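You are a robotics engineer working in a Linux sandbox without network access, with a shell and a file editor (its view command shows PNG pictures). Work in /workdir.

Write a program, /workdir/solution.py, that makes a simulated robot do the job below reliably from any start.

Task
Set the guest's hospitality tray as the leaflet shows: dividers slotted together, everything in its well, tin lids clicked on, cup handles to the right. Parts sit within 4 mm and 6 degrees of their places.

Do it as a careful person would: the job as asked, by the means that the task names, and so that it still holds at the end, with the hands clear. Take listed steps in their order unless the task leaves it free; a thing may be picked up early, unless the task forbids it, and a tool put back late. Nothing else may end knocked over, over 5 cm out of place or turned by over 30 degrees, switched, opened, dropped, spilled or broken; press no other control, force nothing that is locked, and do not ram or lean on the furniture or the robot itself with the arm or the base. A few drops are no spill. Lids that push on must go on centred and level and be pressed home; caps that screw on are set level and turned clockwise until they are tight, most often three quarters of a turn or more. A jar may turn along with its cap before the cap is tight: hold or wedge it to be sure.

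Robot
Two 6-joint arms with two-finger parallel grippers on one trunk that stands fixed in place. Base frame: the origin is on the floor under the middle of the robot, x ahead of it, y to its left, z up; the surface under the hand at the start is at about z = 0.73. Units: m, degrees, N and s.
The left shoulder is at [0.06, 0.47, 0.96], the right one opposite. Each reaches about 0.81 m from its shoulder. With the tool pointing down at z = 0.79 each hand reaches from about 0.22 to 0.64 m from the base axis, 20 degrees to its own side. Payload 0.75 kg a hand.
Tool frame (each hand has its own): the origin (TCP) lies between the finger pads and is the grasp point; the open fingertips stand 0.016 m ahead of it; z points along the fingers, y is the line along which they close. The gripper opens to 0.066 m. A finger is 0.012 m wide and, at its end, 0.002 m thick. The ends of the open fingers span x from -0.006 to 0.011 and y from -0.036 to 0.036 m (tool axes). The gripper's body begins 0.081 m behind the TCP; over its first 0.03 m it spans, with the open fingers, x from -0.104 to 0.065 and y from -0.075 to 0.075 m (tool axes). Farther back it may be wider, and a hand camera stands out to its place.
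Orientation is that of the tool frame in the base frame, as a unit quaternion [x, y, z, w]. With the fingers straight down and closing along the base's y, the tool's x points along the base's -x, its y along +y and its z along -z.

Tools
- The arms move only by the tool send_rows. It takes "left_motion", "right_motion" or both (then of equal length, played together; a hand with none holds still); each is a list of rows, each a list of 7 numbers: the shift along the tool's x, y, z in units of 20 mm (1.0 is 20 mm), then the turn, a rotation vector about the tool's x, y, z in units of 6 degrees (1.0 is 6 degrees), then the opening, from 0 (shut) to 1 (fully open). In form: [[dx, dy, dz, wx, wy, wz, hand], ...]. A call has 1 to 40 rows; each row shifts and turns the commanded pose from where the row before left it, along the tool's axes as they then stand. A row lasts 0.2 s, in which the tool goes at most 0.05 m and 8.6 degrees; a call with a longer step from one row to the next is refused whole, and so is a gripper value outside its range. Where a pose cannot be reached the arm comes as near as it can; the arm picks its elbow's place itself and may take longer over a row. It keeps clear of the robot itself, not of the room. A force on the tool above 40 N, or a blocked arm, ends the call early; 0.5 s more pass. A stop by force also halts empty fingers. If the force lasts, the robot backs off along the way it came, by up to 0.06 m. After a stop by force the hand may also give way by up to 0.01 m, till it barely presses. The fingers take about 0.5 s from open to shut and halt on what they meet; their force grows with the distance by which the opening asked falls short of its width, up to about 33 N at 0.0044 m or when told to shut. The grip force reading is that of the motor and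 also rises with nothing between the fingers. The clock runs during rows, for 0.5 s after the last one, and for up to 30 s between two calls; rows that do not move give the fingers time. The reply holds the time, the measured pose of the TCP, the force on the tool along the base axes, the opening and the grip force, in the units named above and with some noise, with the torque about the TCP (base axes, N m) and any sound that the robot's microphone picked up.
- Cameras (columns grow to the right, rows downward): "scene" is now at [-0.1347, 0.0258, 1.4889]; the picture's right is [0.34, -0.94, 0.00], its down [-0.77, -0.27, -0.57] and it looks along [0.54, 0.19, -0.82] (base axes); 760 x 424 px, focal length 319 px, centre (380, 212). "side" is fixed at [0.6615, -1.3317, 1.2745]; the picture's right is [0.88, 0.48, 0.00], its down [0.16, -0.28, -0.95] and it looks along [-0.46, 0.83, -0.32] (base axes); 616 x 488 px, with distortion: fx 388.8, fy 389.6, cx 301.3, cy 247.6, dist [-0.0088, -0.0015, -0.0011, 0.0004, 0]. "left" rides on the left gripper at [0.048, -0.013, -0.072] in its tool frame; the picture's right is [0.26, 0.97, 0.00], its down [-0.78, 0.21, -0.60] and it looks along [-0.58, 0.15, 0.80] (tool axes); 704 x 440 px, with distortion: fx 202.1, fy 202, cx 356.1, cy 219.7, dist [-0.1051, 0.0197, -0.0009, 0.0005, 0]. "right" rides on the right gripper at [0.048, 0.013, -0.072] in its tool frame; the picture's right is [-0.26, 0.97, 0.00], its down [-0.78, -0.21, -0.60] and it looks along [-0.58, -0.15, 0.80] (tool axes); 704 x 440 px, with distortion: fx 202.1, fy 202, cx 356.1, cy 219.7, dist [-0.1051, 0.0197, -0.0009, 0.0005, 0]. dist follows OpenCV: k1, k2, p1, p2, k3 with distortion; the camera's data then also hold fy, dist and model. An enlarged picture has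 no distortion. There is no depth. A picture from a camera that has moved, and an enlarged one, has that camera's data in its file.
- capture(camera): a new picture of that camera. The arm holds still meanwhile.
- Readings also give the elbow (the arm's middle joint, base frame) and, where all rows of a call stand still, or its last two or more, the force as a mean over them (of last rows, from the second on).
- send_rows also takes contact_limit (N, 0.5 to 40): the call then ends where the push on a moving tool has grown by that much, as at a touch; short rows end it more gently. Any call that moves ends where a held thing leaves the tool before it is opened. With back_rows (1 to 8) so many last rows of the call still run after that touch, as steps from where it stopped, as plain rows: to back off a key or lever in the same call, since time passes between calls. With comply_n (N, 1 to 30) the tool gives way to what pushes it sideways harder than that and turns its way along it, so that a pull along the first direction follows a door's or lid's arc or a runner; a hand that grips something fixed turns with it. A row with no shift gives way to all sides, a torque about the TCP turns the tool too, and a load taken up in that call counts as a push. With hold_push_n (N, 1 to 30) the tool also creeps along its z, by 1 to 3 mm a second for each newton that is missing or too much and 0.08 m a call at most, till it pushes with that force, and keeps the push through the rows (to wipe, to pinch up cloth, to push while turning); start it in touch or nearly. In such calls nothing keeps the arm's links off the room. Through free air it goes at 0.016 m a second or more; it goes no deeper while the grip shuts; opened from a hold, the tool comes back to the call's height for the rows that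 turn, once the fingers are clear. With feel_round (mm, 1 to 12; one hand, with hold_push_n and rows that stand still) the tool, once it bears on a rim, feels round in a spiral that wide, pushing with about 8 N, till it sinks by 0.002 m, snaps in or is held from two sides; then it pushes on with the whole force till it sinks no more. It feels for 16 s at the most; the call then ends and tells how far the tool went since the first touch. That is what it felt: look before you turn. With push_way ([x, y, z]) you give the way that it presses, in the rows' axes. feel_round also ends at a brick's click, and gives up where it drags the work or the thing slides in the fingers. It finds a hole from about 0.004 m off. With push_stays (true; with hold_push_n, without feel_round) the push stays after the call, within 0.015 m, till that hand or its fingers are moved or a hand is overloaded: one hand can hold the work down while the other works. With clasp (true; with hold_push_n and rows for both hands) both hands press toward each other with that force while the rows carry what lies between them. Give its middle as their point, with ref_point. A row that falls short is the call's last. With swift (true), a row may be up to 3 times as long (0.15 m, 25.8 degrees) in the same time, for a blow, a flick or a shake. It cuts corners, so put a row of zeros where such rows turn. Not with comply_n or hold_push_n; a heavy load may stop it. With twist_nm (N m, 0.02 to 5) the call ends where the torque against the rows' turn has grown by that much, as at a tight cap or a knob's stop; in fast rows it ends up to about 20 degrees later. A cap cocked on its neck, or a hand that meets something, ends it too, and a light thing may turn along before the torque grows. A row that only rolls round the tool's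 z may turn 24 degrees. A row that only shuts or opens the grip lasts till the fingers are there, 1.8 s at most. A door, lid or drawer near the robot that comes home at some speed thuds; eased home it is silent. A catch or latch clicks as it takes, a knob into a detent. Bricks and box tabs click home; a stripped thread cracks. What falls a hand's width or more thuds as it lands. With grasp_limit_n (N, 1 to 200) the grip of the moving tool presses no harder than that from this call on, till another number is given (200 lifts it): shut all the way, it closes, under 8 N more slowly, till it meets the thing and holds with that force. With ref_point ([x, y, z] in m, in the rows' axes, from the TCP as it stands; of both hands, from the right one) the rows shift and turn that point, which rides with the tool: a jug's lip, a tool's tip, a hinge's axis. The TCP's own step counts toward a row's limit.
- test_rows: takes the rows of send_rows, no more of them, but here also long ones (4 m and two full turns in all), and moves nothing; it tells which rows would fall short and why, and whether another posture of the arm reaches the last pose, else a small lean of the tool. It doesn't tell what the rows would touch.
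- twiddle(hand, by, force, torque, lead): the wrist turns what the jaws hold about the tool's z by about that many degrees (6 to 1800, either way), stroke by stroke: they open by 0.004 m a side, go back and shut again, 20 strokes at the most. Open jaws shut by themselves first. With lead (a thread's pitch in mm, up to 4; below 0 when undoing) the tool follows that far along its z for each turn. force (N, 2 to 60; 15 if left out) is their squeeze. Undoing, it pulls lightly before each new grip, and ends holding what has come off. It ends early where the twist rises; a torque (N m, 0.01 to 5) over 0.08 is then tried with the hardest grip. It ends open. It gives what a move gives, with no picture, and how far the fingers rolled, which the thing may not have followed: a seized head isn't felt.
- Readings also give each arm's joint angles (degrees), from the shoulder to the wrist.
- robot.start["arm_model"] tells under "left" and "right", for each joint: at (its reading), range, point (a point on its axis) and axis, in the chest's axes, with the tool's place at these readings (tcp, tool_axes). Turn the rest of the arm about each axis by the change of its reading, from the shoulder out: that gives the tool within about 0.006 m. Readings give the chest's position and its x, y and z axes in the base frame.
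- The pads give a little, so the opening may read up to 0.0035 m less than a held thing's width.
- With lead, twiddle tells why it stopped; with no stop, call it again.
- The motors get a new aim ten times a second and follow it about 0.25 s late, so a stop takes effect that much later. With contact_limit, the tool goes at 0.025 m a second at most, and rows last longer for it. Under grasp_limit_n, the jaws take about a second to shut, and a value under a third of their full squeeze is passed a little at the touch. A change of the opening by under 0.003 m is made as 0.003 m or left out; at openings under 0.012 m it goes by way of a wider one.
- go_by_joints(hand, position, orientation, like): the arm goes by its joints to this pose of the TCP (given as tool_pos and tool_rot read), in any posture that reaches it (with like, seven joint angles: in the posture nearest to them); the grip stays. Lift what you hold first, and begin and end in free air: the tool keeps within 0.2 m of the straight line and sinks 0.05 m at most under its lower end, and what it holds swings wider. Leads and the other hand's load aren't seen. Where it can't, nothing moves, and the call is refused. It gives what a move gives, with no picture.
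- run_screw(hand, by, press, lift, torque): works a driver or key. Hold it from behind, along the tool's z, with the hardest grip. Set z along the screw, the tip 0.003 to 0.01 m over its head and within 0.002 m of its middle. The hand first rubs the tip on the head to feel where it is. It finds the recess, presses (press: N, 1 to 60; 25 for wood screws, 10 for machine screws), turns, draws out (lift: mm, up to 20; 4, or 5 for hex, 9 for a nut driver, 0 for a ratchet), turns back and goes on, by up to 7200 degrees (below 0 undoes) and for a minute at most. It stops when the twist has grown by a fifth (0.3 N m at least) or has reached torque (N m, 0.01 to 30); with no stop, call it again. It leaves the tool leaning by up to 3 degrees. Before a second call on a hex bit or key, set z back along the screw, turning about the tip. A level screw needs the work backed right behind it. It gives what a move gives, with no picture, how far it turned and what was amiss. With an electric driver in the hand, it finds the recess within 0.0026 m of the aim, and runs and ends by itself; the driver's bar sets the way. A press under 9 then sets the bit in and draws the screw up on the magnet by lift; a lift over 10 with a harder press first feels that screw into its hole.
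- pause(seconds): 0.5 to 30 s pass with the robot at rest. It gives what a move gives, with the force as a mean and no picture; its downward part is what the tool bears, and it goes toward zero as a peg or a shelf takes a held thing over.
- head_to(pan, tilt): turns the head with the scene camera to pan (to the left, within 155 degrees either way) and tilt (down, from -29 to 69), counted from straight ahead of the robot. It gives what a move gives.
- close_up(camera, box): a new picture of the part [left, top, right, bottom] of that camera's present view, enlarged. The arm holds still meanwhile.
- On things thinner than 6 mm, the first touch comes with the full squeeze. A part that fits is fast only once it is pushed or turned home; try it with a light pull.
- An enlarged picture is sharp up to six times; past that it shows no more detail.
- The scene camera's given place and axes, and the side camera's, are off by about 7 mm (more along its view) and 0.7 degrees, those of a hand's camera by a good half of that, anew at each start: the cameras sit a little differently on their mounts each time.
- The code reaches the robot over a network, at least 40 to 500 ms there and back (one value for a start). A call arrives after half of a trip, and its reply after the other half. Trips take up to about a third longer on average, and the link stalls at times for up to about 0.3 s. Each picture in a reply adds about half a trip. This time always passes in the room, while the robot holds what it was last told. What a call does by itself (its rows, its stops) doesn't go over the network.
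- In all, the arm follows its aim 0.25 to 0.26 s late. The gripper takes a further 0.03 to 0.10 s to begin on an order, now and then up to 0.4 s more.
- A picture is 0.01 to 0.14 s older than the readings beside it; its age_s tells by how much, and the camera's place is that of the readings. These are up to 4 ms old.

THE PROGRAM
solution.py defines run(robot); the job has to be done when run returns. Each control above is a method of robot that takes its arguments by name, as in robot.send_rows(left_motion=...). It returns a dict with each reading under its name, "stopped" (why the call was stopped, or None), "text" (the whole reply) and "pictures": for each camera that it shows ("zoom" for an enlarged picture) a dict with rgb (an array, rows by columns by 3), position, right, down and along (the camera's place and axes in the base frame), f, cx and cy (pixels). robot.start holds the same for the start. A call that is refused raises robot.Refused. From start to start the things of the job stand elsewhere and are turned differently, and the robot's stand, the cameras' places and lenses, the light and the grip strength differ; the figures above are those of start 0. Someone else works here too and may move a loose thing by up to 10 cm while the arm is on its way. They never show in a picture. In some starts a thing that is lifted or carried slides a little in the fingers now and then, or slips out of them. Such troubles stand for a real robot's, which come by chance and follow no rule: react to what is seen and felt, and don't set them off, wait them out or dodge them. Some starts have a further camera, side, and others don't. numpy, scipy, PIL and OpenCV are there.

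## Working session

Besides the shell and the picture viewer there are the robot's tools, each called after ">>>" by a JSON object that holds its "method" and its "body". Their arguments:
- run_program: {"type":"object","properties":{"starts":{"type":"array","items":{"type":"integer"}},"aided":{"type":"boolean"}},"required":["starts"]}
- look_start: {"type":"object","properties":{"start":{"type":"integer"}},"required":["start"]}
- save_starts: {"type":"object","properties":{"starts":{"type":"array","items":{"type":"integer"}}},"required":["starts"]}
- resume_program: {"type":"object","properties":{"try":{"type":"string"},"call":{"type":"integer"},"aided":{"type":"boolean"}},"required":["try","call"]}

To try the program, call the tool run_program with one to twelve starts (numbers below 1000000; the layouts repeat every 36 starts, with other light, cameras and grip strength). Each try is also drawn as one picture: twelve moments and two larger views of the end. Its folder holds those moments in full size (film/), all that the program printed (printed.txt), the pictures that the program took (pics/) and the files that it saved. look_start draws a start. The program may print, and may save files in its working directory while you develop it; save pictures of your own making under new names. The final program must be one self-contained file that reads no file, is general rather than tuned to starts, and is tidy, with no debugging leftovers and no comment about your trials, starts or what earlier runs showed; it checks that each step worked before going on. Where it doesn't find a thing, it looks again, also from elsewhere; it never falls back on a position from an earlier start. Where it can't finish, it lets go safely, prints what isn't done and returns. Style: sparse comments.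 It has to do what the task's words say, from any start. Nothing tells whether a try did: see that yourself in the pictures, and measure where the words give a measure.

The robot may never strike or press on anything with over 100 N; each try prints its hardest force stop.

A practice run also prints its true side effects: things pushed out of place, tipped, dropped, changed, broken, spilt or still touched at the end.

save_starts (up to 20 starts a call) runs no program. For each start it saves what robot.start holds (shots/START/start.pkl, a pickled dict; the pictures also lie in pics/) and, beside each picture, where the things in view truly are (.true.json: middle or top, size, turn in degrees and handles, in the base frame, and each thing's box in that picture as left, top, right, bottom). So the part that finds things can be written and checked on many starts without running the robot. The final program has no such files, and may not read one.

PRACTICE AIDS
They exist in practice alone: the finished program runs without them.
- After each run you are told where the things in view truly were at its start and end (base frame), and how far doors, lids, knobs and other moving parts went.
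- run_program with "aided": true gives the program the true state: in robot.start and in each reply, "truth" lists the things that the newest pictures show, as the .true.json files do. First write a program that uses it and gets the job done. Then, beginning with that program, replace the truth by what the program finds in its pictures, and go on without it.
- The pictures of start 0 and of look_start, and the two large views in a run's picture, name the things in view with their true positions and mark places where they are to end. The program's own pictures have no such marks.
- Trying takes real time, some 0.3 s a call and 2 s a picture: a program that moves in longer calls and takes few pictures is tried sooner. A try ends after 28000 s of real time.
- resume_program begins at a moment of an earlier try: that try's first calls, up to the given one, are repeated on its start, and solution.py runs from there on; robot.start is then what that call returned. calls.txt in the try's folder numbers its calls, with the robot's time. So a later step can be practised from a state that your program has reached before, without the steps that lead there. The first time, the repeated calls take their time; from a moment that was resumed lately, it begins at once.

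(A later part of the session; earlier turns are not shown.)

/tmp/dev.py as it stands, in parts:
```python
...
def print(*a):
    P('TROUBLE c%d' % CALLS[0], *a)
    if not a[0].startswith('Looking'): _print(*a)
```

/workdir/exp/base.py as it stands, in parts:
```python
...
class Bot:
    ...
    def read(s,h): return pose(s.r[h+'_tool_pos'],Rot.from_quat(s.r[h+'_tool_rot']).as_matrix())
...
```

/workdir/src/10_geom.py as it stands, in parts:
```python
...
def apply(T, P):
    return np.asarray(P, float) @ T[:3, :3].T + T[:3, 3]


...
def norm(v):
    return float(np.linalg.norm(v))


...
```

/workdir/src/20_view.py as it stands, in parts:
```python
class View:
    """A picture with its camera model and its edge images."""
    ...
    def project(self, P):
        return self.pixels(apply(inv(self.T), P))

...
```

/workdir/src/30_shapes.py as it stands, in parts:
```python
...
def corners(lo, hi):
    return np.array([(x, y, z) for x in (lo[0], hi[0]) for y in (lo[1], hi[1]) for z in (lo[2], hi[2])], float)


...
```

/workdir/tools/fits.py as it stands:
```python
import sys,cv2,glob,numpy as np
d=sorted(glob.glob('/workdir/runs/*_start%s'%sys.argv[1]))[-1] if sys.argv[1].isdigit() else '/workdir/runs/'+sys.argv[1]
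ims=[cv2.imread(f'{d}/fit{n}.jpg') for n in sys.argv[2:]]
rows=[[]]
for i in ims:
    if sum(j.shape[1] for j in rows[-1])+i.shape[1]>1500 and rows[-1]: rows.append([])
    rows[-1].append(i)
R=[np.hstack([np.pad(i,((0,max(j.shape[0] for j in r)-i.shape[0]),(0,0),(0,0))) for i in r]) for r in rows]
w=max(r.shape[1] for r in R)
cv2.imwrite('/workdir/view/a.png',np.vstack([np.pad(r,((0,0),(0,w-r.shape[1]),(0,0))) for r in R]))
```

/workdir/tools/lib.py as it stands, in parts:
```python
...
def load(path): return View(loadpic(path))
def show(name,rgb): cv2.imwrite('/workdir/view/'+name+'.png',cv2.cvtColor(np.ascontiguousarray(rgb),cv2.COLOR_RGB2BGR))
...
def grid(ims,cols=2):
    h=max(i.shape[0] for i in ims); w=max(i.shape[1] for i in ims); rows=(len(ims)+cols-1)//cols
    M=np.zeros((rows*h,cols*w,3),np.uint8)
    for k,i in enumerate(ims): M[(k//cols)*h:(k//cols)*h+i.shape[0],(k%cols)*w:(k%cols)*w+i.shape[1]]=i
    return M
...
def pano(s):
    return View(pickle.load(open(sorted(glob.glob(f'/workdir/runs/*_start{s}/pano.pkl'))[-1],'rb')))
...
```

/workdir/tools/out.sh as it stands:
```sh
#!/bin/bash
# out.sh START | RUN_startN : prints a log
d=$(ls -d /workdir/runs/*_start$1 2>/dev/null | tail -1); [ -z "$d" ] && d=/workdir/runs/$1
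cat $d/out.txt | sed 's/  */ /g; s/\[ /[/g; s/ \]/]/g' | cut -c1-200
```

View /workdir/view/a.png

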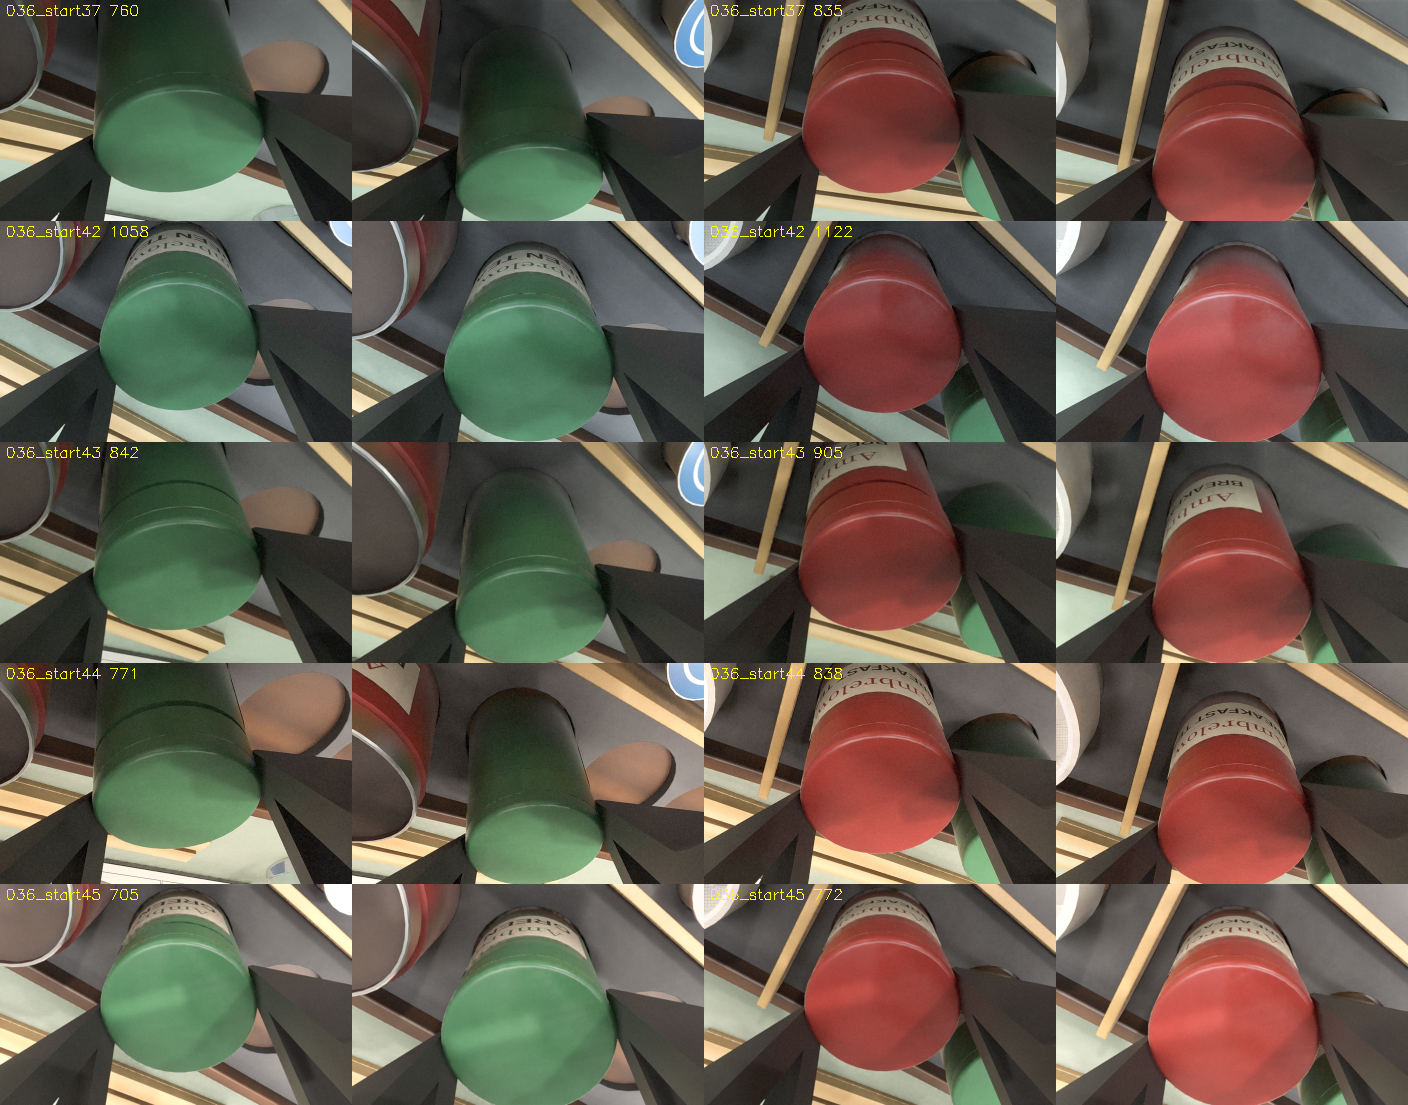

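```bash
cd /workdir && for f in runs/*/out.txt; do n=$(grep -c "^PUT" $f); [ $n -gt 5 ] && echo -n "$(basename $(dirname $f)):$n " ; done; echo; grep -H "left the tool" runs/*/out.txt | grep '!!' | cut -c1-200; grep -H "thud" runs/*/out.txt | cut -c1-160 | head -20; grep -H "not to be seen in the fingers\|did not get" runs/*/out.txt | cut -c1-140 | head -30
```

```text
029_start1:6 029_start13:6 029_start5:6 029_start9:6 030_start0:19 030_start2:69 030_start3:20 030_start4:24 034_start18:23 034_start27:19 034_start29:22 034_start5:20 036_start37:21 036_start42:25 036_start43:24 036_start44:21 036_start45:19 036_start46:21 036_start47:20 036_start48:20 
runs/024_start9/out.txt:   !! 290 go_by_joints stopped (left hand): the held thing left the tool; the commanded pose is now the measured one []
runs/024_start9/out.txt:   !! 320 go_by_joints stopped (left hand): the held thing left the tool; the commanded pose is now the measured one []
runs/029_start5/out.txt:   !! 403 go_by_joints stopped (left hand): the held thing left the tool; the commanded pose is now the measured one []
runs/036_start42/out.txt:   !! 1322 send_rows stopped in row 7 (left hand): the held thing left the tool; the commanded pose is now the measured one []
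runs/036_start43/out.txt:   !! 1508 send_rows stopped in row 17 (left hand): the held thing left the tool; the commanded pose is now the measured one []
runs/030_start3/out.txt:   !! 932 go_by_joints None ['heard: thud']
runs/030_start3/out.txt:   !! 1035 send_rows None ['heard: thud, thud']
runs/024_start9/out.txt:TROUBLE c347 Looking again: the fingers did not get the saucer.
runs/034_start18/out.txt:TROUBLE c154 Looking again: the long divider is not to be seen in the fingers.
runs/034_start18/out.txt:TROUBLE c201 Looking again: the long divider is not to be seen in the fingers.
runs/034_start27/out.txt:TROUBLE c95 Looking again: the long divider is not to be seen in the fingers.
```

```bash
cd /workdir && tools/out.sh 036_start43 | grep -v "fit\|straight" | awk '/c14[6-9][0-9]|c15[0-2][0-9]/' | cut -c1-150 | head -40; echo; tools/out.sh 036_start42 | grep -v "fit" | awk '/c1(29|30|31|32|33)[0-9]/' | cut -c1-150 | head -30; sed -n '1320,1323p' runs/036_start42/calls.txt
```

```text
 sink c1460 err [-0.78 1.05 -1.68 0.63 0.48 -0.41] F [-11.1 15. -0.3]
 look_down c1463 True thing-goal [-0.64 0.83 -0.5] tilt 0.5 w 56.8
 grip c1464 w 64.6 f 0.0
 travel c1471 left [365.19 -58.15 799.25] err [-0.55 -0.16 -0.13 -0.14 0.06 0.12]
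 HANDLE c1472 support 0.54 turned 0
 PLACED c1473 cup [-1.22 -0.08 -2.35 -1.63] tilt 0.1 t 1640
 travel c1475 left [507.91 256.01 916.33] err [0.58 0.04 2.14 -0.02 -0.48 -0.]
 travel c1479 left [507.91 256.01 786.41] err [0.35 -0.11 0.51 -0.07 -0.15 0.11]
 HANDLE c1480 support 0.50 turned 0
PICK c1481 cup left [525.6 215.13 730.34] grasp [2.5 0. 54.] lean 0 q [-29. 60. 55. 0. 63. -34.]
 travel c1483 left [528.06 215.52 916.33] err [0.54 0.79 -0.45 0.15 0.18 -0.14]
 travel c1487 left [528.06 215.52 821.04] err [0.08 0.65 1.44 0.1 -0.01 0.]
 lower c1501 err [-0.62 0.63 -0.57 0.31 0.5 -0.12]
 grip c1503 w 55.4 f 22.1
PUT c1507 cup [-116. -44.75 15.25]
TROUBLE c1508 Looking again: the left arm was stopped: stopped in row 17 (left hand): the held thing left the tool; the commanded pose is now the meas
 grip c1509 w 16.0 f 0.1
 travel c1515 left [259.9 700. 1029.9] err [0.66 0.28 1.01 0.27 -0.25 -0.29]
 check c1522 long divider f1280 m0.76 n363 [-1.26 -0.76 -0.23 -0.01 -0.02 0.6]
 check c1522 short divider f1280 m0.73 n262 [0.52 -0.61 0.1 0.02 0.04 -0.04]
 check c1522 strong capsule f1280 m0.90 n147 [0.49 -0.11 0.13 -0.01 -0.02 0.]
 check c1522 strong capsule f1280 m0.93 n146 [0.31 -0.21 0.1 -0.01 -0.02 -0.07]
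 check c1522 mild capsule f1280 m0.94 n151 [0.23 -0.16 0.08 -0.01 -0.02 -0.03]
 check c1522 mild capsule f1280 m0.93 n151 [0.26 -0.04 0.09 -0.01 -0.03 0.03]
 check c1522 milk f1280 m0.97 n151 [0.5 0.03 0.06 0. 0.04 0.01]
 check c1522 milk f1280 m0.93 n145 [0.65 0.03 0.14 -0. 0.02 0.]
 check c1522 green lid f1280 m0.93 n41 [0.44 0.04 0.14 -0. -0.01 0.03]
 check c1522 sugar lid f1280 m0.83 n93 [0.05 -0.02 0.05 0.01 -0.01 0.04]
 check c1522 saucer f1280 m0.31 n335 [0.19 -0.57 0.01 -0. 0. -0.]
 check c1522 cup f1280 m0.94 n262 [1.12 -1.12 0.38 -0.05 -0.07 1.15]
 check c1522 cup f1280 m0.12 n263 [-0.17 0.05 -0.03 -0.01 -0. -0.05]
 check c1522 red lid f1280 m0.29 n41 [0.81 -1.53 0.25 -0. -0. -0.]
 check c1522 red tin f1280 m0.17 n192 [-0.13 -0.79 -0.01 0.03 -0.01 -0.]
SURVEY c1522 missing ['red tin', 'red lid', 'cup'] open [9, 12, 15]
 travel c1524 left [343.35 113.36 916.39] err [0.26 0.15 0.23 0.11 -0.21 0.14]
 travel c1529 left [343.35 113.36 799.89] err [1.09 0.53 0.22 0.06 -0.01 0.48]

 straight c1295 err [-0.66 0.62 -0.38 0.17 0.15 -0.11] F [5.3 -5.4 -6.6] w 13.6
 PLACED c1297 saucer [-0.11 -0.93 -0.28 0.] tilt 0.1 t 1413
PICK c1297 saucer left [314.32 245.25 730.15] grasp [-24.5 -48.43 26.58] lean 50 q [-71. 58. 86. 40. 76. -58.]
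 travel c1299 left [283.99 186.8 816.02] err [-0.62 0.57 -0.62 0.14 0.16 0.01]
 travel c1302 left [283.99 186.8 810.2] err [-0.07 0.19 -0.84 -0.04 0.21 -0.11]
 straight c1308 err [-0.34 -0.55 -0.26 -0.01 0.06 0.22] F [-2.6 7.1 5.] w 16.8
 lower c1313 err [0.02 -0.07 -0.62 0.46 0.58 0.46]
 grip c1315 w 5.2 f 28.9
 straight c1320 err [-0.2 0.34 -0.92 0.04 0.1 -0.04] F [3.3 -7.6 -7.1] w 2.4
PUT c1321 saucer [-116. -44.75 7.55]
TROUBLE c1322 Looking again: the left arm was stopped: stopped in row 7 (left hand): the held thing left the tool; the commanded pose is now the measu
 grip c1323 w 6.0 f 0.1
 straight c1327 err [-0.41 0.27 -0.14 -0.1 0.27 -0.3] F [0.2 -0.2 -5.3] w 6.0
 travel c1329 left [260. 700. 1030.] err [0.19 -1.13 1.35 0.45 -0.23 -0.18]
 check c1336 long divider f1280 m0.88 n362 [-0.4 -0.69 -0.19 0.02 -0.03 -0.09]
 check c1336 short divider f1280 m0.76 n244 [-0.38 -0.82 -0.01 -0. -0.03 0.01]
 check c1336 strong capsule f1280 m0.95 n148 [0.1 0.01 0.06 -0.01 -0.03 0.01]
 check c1336 strong capsule f1280 m0.94 n146 [0.05 0.04 0.06 -0.02 -0.03 -0.02]
 check c1336 mild capsule f1280 m0.97 n152 [0.05 -0. 0.06 -0.01 -0.03 -0.01]
 check c1336 mild capsule f1280 m0.95 n151 [-0.03 -0.03 0.05 -0.02 -0.03 -0.]
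 check c1336 milk f1280 m0.81 n156 [0.16 -0.85 0.01 0.03 0.01 0.02]
 check c1336 milk f1280 m0.91 n148 [0.56 -0.01 0.1 -0. 0.02 -0.03]
 check c1336 green lid f1280 m0.90 n42 [0.11 0.3 0.06 -0. 0.01 0.03]
 check c1336 red lid f1280 m0.98 n42 [-0.23 0.67 -0.03 -0.01 0.01 0.02]
 check c1336 sugar lid f1280 m0.83 n96 [0.4 0.07 0.13 0.03 -0.01 0.21]
 check c1336 saucer f1280 m0.99 n349 [-0.84 -0.53 0.19 -0.01 -0.14 -0.05]
 check c1336 saucer f1280 m0.26 n349 [-0.75 0.4 -0.11 -0.01 0. -0.]
SURVEY c1336 missing ['saucer'] open [15, 16, 17]
 travel c1338 left [241.27 230.92 860.32] err [0.71 1.12 -0.29 0.23 -0.01 0.22]
1320 1441.7 s go_by_joints
1321 1442.0 s close_up
1322 1445.3 s send_rows
1323 1446.5 s send_rows
```

```bash
cd /workdir && cat > exp/slides.py <<'E'
import glob,re,sys,numpy as np
for f in sorted(glob.glob('runs/03[0-9]_start*/out.txt')+glob.glob('runs/0[4-9]*_start*/out.txt')):
    L=open(f).read().split('\n'); out=[]; n=0
    for i,l in enumerate(L):
        if l.startswith('PUT c'):
            n+=1
            for k in L[i+1:i+5]:
                m=re.match(r'\s*fit\d+ c(\d+) (\S+)\s+m(\S+) n\d+ d \[([^\]]*)\]',k)
                if m:
                    d=np.array(m.group(4).split(),float)
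                    if np.linalg.norm(d[:3])>1.2 or np.linalg.norm(d[3:5])>2.5 or float(m.group(3))<0.6: out.append(f'{m.group(2)}@{m.group(1)} m{m.group(3)} {d[:5].round(1).tolist()}')
                    break
    if n>5: print(f.split('/')[1],n,'; '.join(out)[:420])
E
python exp/slides.py
```

```text
030_start0 19 bottle@1564 m0.76 [2.2, -0.4, 0.1, -0.2, -0.9]
030_start2 53 
030_start3 20 saucer@1190 m0.61 [0.5, -1.3, 0.1, -0.8, -0.4]; saucer@1246 m0.64 [0.8, -1.6, 0.4, -1.0, -0.8]
030_start4 24 divider@243 m0.78 [0.4, -0.7, -1.0, -0.4, -0.7]
034_start18 22 divider@172 m0.90 [0.5, -0.4, 1.4, -0.5, -0.1]; divider@219 m0.91 [0.3, -0.1, 1.5, -0.4, -0.0]
034_start27 19 divider@112 m0.88 [-1.4, 1.1, 2.6, 1.0, -0.0]
034_start29 22 tin@655 m0.90 [0.1, 0.1, -1.4, 0.4, -0.3]; lid@819 m0.39 [-0.0, 0.1, -0.3, 0.2, -0.1]; saucer@1075 m0.77 [1.1, -0.7, -0.1, -0.3, -0.5]; cup@1496 m0.82 [-0.0, 0.8, 2.4, 1.3, 0.2]
034_start5 20 
036_start37 20 divider@195 m0.95 [0.4, -0.1, -1.5, 0.1, -1.1]; milk@501 m0.30 [0.2, 0.0, 0.4, -0.1, 0.4]
036_start42 24 bottle@1713 m0.74 [8.6, -8.4, -0.4, -3.2, -3.2]
036_start43 24 saucer@1331 m0.55 [0.7, 0.3, -0.3, 0.6, -0.1]
036_start44 21 capsule@331 m0.68 [-0.2, -1.0, -2.0, -1.2, 0.1]
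036_start45 19 tin@566 m0.33 [0.6, 0.8, 0.6, 0.2, -0.1]
036_start46 21 
036_start47 20 divider@138 m0.90 [-0.3, -0.0, -1.4, 0.2, -0.7]; lid@791 m0.37 [-0.7, 0.7, -1.0, -0.4, -0.3]
036_start48 20 divider@140 m0.85 [0.4, -0.1, -1.5, 0.0, -1.0]
```

```bash
cd /workdir && cat > /tmp/v.py <<'E'
exec(open('tools/lib.py').read())
ims=[]
for r,n in (('036_start43',1522),('036_start42',1336),('036_start45',1001),('036_start37',None)):
    if n is None: n=sorted(int(p.split('pano')[1][:-4]) for p in glob.glob(f'runs/{r}/pano[0-9]*.pkl'))[-1]
    v=View(pickle.load(open(f'runs/{r}/pano{n}.pkl','rb'))); d=pickle.load(open(f'runs/{r}/world{n}.pkl','rb')); v.T=d['head']
    uv=v.project(apply(d['things'][0][1],corners((-.22,-.15,0),(.22,.15,.06))))
    lo,hi=uv.min(0).astype(int).clip(0),uv.max(0).astype(int)
    im=v.rgb[lo[1]:hi[1],lo[0]:hi[0]]; k=700/max(im.shape[:2]); print(r,n,v.rgb.shape,im.shape)
    ims.append((255*(cv2.resize(im,None,fx=k,fy=k,interpolation=cv2.INTER_CUBIC)/255.)**0.75).astype(np.uint8))
show('a',grid(ims,2))
E
python /tmp/v.py; grep -n "1508" runs/036_start43/calls.txt | head -3; ls runs/036_start43 | grep -v fit | head -30
```

```text
036_start43 1522 (840, 2262, 3) (399, 691, 3)
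036_start42 1336 (842, 2265, 3) (397, 711, 3)
036_start45 1001 (834, 2256, 3) (423, 753, 3)
036_start37 1768 (835, 2265, 3) (399, 709, 3)
1352:1352 1508.7 s go_by_joints
1508:1508 1684.7 s send_rows
bad157.pkl
bad296.pkl
bad300.pkl
bad305.pkl
bad306.pkl
bad317.pkl
bad318.pkl
bad355.pkl
bad56.pkl
bad57.pkl
calls.txt
film
film.png
out.txt
pano.pkl
pano1045.pkl
pano1119.pkl
pano1194.pkl
pano1522.pkl
pano1545.pkl
pano1631.pkl
pano1707.pkl
pano1781.pkl
pano2026.pkl
pano320.pkl
pano937.pkl
pano955.pkl
pics
printed.txt
solution.py
```

View /workdir/view/a.png

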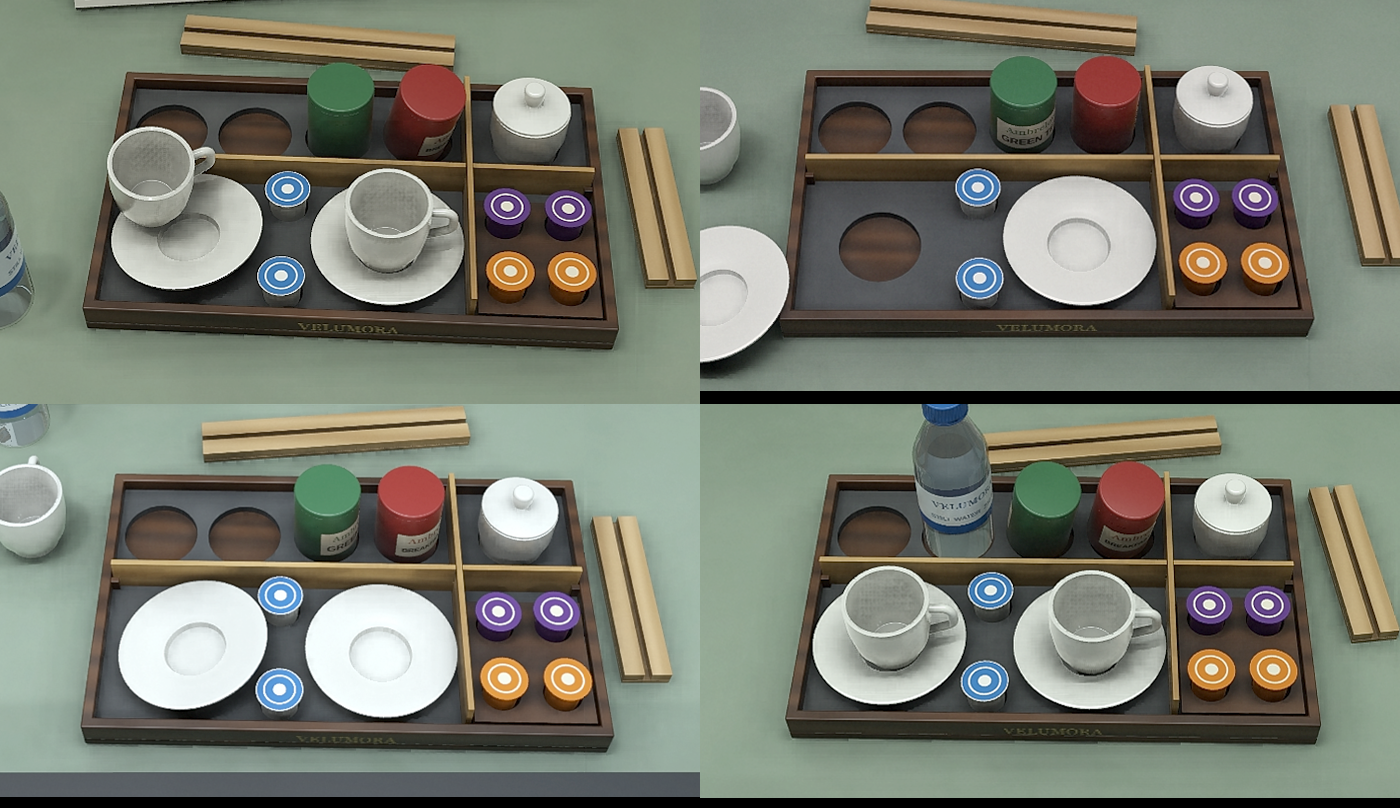

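```bash
cd /workdir && tools/out.sh 036_start45 | awk '/^PUT c9[0-9][0-9] saucer/{n++} n>=2' | cut -c1-150 | head -36; python tools/fits.py 036_start45 230 231 232 233 235 236 238
```

```text
(no output)
```

```bash
cd /workdir && tools/out.sh 036_start45 | awk '/^PUT c[0-9]* saucer/{n++} n>=2' | cut -c1-150 | head -36
```

```text
PUT c932 saucer [-116. -44.75 7.55]
 travel c935 left [324.41 124.93 813.61] err [-1.15 0.97 -2.05 0.27 0.25 -0.23]
 fit228 c937 saucer m0.86 n469 d [0.19 0.19 -0.27 0.3 -0.31 0.12] sd [0.24 0.5 0.36]
 fit229 c937 tray m0.66 n361 d [-1.72 -0.3 0.61 -0.09 0.1 -0.19] sd [0.21 0.25 0.36]
 look_down c937 True thing-goal [0.83 3.8 38.83] tilt 14.7 w 3.0
 straight c938 err [-0.37 0.93 -1.07 0.15 0.13 0.01] F [-6.8 2.8 3.] w 3.0
 fit230 c940 saucer m0.86 n472 d [0.01 0.05 -0.05 0.1 -0.04 0.01] sd [0.23 0.48 0.35]
 fit231 c940 tray m0.81 n345 d [1.13 0.01 -0.45 0.07 -0.05 0.17] sd [0.19 0.22 0.3]
 look_down c940 True thing-goal [-0.22 3.47 34.01] tilt 14.2 w 3.0
 lower c948 err [0.39 0.12 0.4 -1. -0.15 0.89]
 grip c949 w 14.5 f 0.3
 straight c956 err [-0.14 0.66 -1.79 0.34 0.11 0.04] F [6.3 -3.2 -7.5] w 14.5
 fit232 c957 tray m0.93 n231 d [0.63 0.18 -0.75 0.05 -0. 0.04] sd [0.25 0.33 0.29]
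 fit233 c958 saucer m0.81 n418 d [-2.02 -10.56 4.33 -10.04 3.55 0.01] sd [0.06 0.22 0.15]
 MISPLACED c958 saucer [10.24 -1.85 4.29 0.] tilt 10.6 t 855
 travel c960 left [307.03 77.98 786.81] err [0.09 -0.37 -0.01 -0.18 -0.26 0.14]
 fit234 c961 saucer m0.88 n394 d [-0.66 -0.95 0.46 -0.13 -0.04 0.] sd [0.06 0.04 0.11]
 lower c968 err [0.29 -0.69 -0.51 -0.16 0.08 0.06]
 straight c979 err [0.27 -1.12 0.88 -0.18 -0.03 -0.12] F [6.7 -9.2 -4.4] w 0.0
 straight c982 err [0.95 -1.28 1.14 -0.36 -0.33 -0.09] F [2.6 -5.7 -5.2] w 0.0
 fit235 c983 tray m0.80 n227 d [-0.51 0.21 0.11 -0.02 0.02 -0.11] sd [0.12 0.22 0.46]
 fit236 c984 saucer m0.51 n261 d [-2.32 -10.44 0. -4.35 2.59 -0.01] sd [0.2 0.11 0.3]
 MISPLACED c984 saucer [10.16 -2.1 -0.04 -0.02] tilt 5.0 t 878
 travel c986 left [306.78 77.34 782.6] err [-0.21 1.46 0.19 0.12 0.03 0.04]
 fit237 c987 saucer m0.45 n197 d [0.05 0.43 -0.04 -0.37 0.38 -0.01] sd [0.17 0.1 0.32]
 fit238 c987 saucer m0.48 n212 d [0.02 0.51 -0.12 -0.49 0.45 0.01] sd [0.18 0.11 0.35]
TROUBLE c987 Looking again: the saucer is not where it was.
 grip c988 w 6.0 f 0.1
 straight c992 err [0.47 -0.04 0.03 -0.03 -0.06 0.03] F [0. 0.4 -6.] w 6.0
 travel c994 left [260.1 700. 1030.] err [-0.49 -0.69 2.83 0.43 -0.04 -0.44]
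 check c1001 long divider f1280 m0.92 n362 [0.49 -1.21 0.03 -0. -0.02 0.04]
 check c1001 short divider f1280 m0.80 n264 [-0.31 -0.8 -0.01 0.01 0. 0.06]
 check c1001 strong capsule f1280 m0.99 n154 [0.33 -0.29 0.11 0. -0.02 -0.03]
 check c1001 strong capsule f1280 m0.99 n155 [0.2 -0.25 0.11 -0.01 -0.03 -0.02]
 check c1001 mild capsule f1280 m1.00 n159 [0.06 -0.24 0.07 0. -0.01 0.]
 check c1001 mild capsule f1280 m1.00 n156 [0.73 -0.51 0.21 -0.01 -0.02 -0.03]
```

View /workdir/view/a.png

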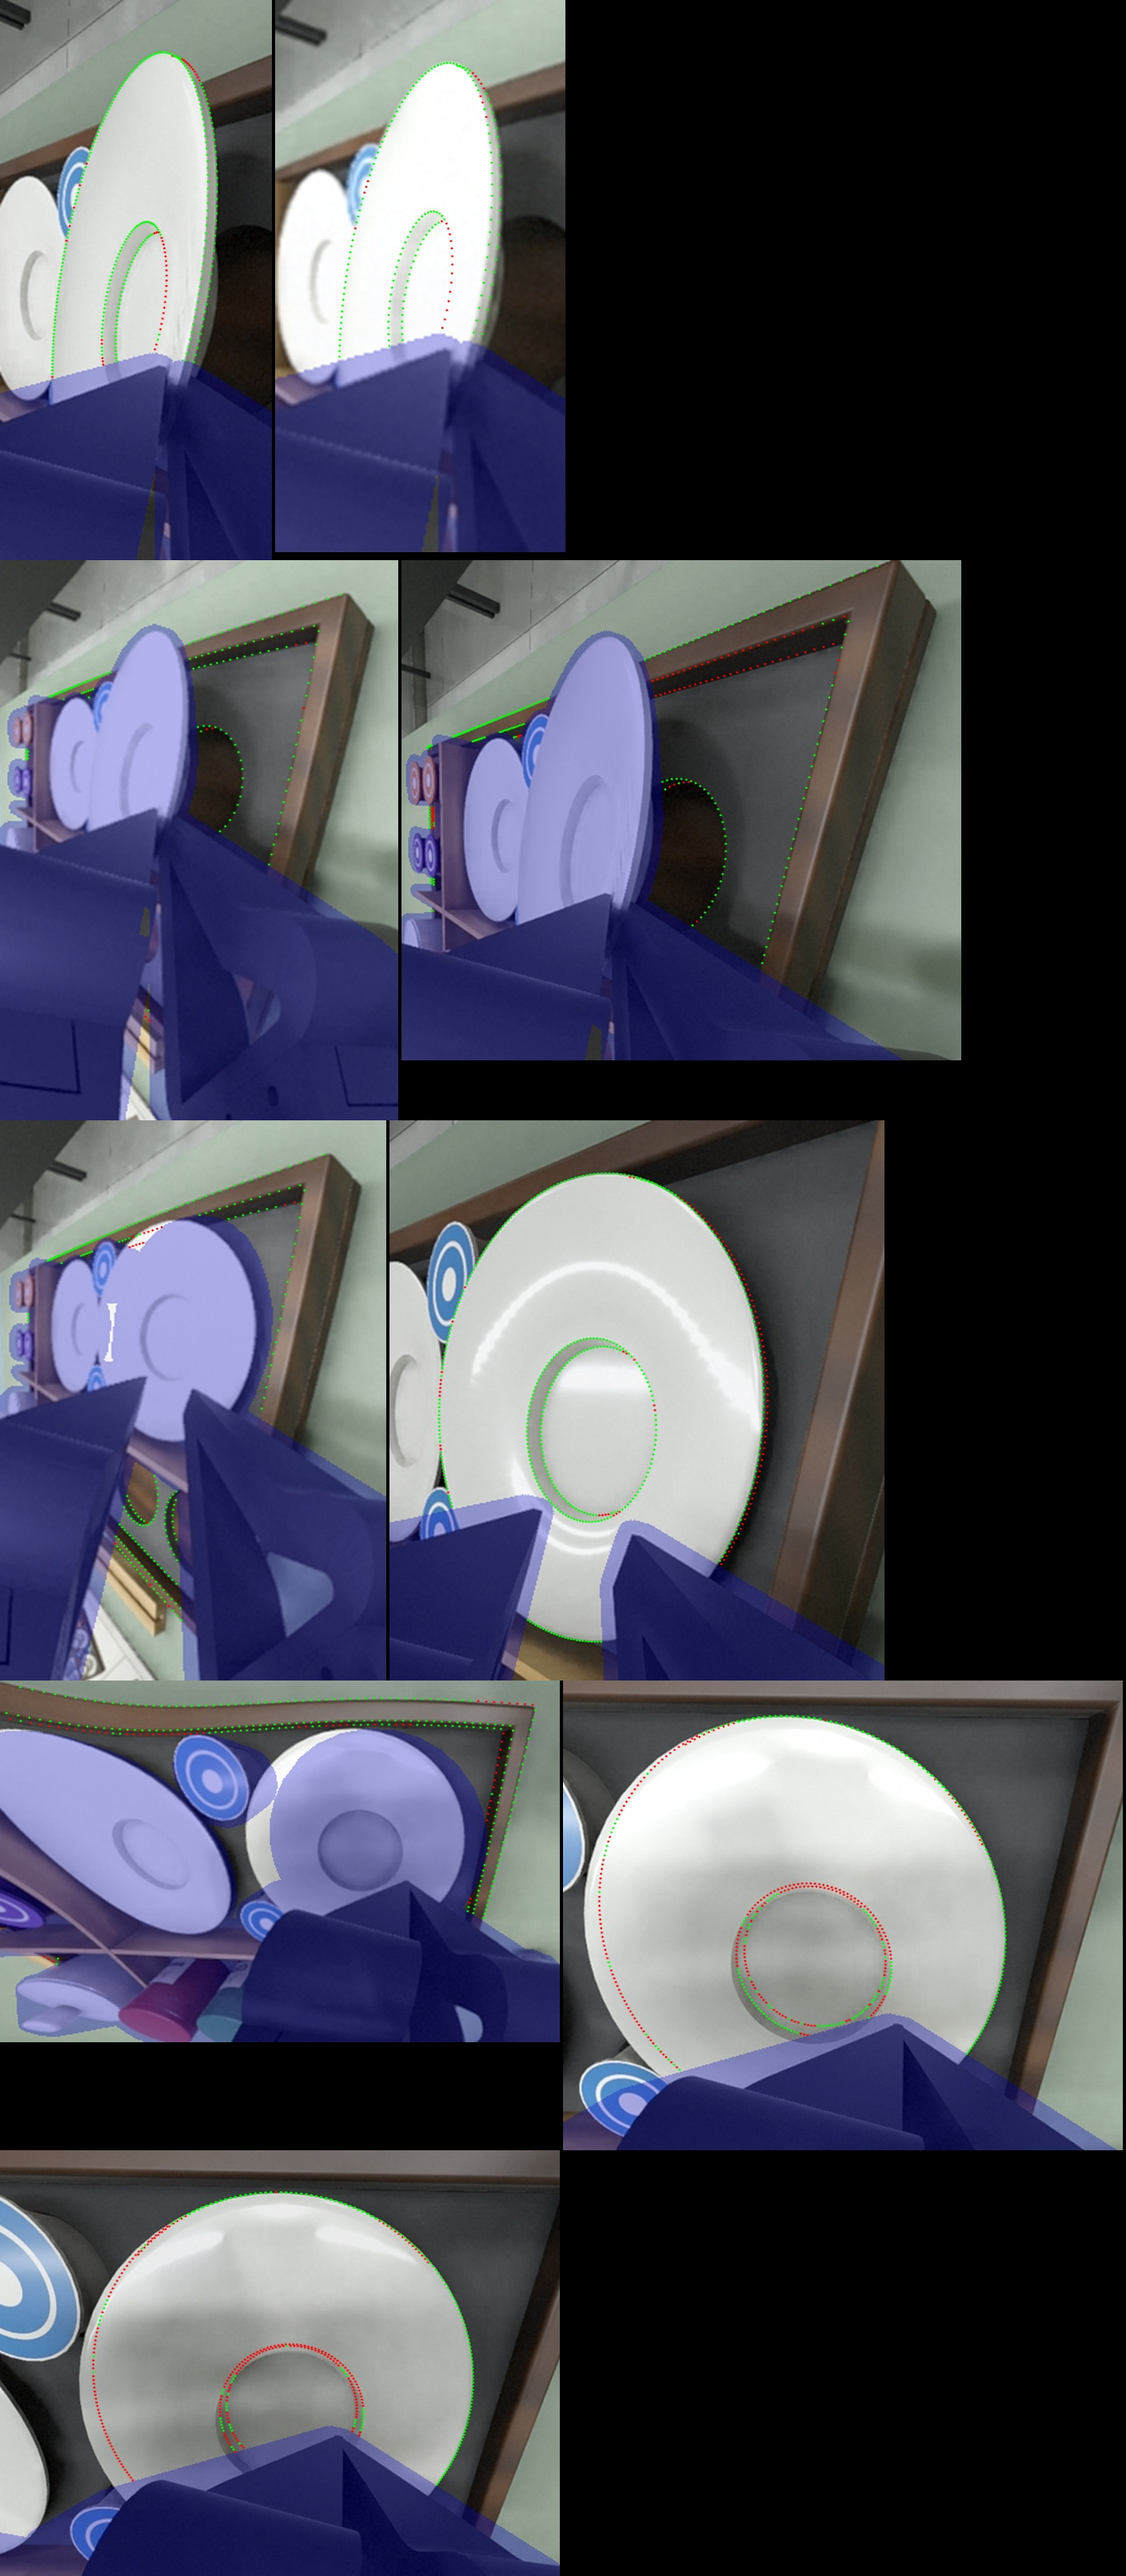

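```bash
cd /workdir && tools/out.sh 036_start37 | awk '/^PICK c[0-9]* bottle/{n++} n>=2' | grep -v "check\|straight" | cut -c1-150 | head -30
```

```text
PICK c1197 bottle left [778. 339.3 730.36] grasp [-3.44 0.61 156.62] lean 42 q [-11. 72. 22. 2. 44. 2.]
 travel c1199 left [774.41 339.79 922.42] err [-0.42 -0.23 0.73 0.11 0.06 -0.09]
 fit288 c1200 bottle m0.78 n135 d [-3.53 -1.76 0.01 0.27 -0.35 -0.07] sd [0.3 0.17 0.18]
 fit289 c1205 bottle m0.72 n171 d [0.43 0.03 0.52 -0. -0.04 -0.12] sd [0.22 0.14 0.16]
 lower c1209 err [-0.61 -0.23 -0.37 -0.12 -0.65 -0.19]
 grip c1211 w 29.8 f 33.0
 fit290 c1215 bottle m0.71 n175 d [-0.84 0.21 0.02 0.04 0.69 0.03] sd [0.21 0.16 0.17]
 HELD [0.62 0.05 -0.6 0.05 0.69 -0.08] w 29.8
PUT c1215 bottle [-140. 59.25 7.55]
 travel c1217 left [477.76 156.37 923.35] err [-0.26 0.62 -2.68 0.34 -0.02 0.33]
 fit291 c1219 bottle m0.74 n289 d [0.05 0.15 -0.05 0.06 -0.01 -0.01] sd [0.22 0.21 0.16]
 fit292 c1219 tray m0.39 n103 d [0.1 -0.35 0.15 -0.02 0.02 0.05] sd [0.32 0.41 0.42]
 fit293 c1219 tray m0.54 n149 d [1.49 -1.01 0.42 0.29 0.26 0.6] sd [0.27 0.32 0.53]
TROUBLE c1219 Looking again: the tray is not where it was.
 travel c1225 left [260. 700.1 1030.] err [0.55 -0.03 -0.27 -0.21 -0.09 -0.06]
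SURVEY c1232 missing [] open [11, 12, 19]
 travel c1234 left [769.31 337.25 912.16] err [-1.72 -0.49 -6.52 0.26 0.97 0.06]
 lower c1241 err [-1.06 1.11 -2.53 0.23 0.65 0.71]
 push c1246 5 at [775.89 336.75 730.78] F [5.2 -0.7 10.2]
 sink c1246 err [0.92 -0.87 2.18 0.18 0.29 -0.37] F [5.2 -0.7 10.2]
 grip c1248 w 36.8 f 0.1
PUTBACK c1252
 travel c1254 left [400.37 10.4 917.49] err [0.2 -0.54 0.69 -0.13 -0.03 0.16]
 fit298 c1258 bottle m0.14 n9 d [5.53 -11.87 0.48 0.22 0.11 1.58] sd [1.9 1.05 1.2]
TROUBLE c1258 Looking again: the bottle has been moved.
 grip c1259 w 65.9 f 0.1
 travel c1268 left [260. 700.1 1030.] err [0.98 -0.36 1.41 0.39 -0.11 -0.05]
SURVEY c1275 missing [] open [11, 12, 19]
 travel c1277 left [400.39 10.44 852.44] err [-0.21 -0.23 0.61 -0.38 -0.15 0.05]
 fit303 c1278 tray m0.97 n251 d [-0.3 0.09 -0.49 -0. 0.04 -0.02] sd [0.18 0.29 0.19]
```

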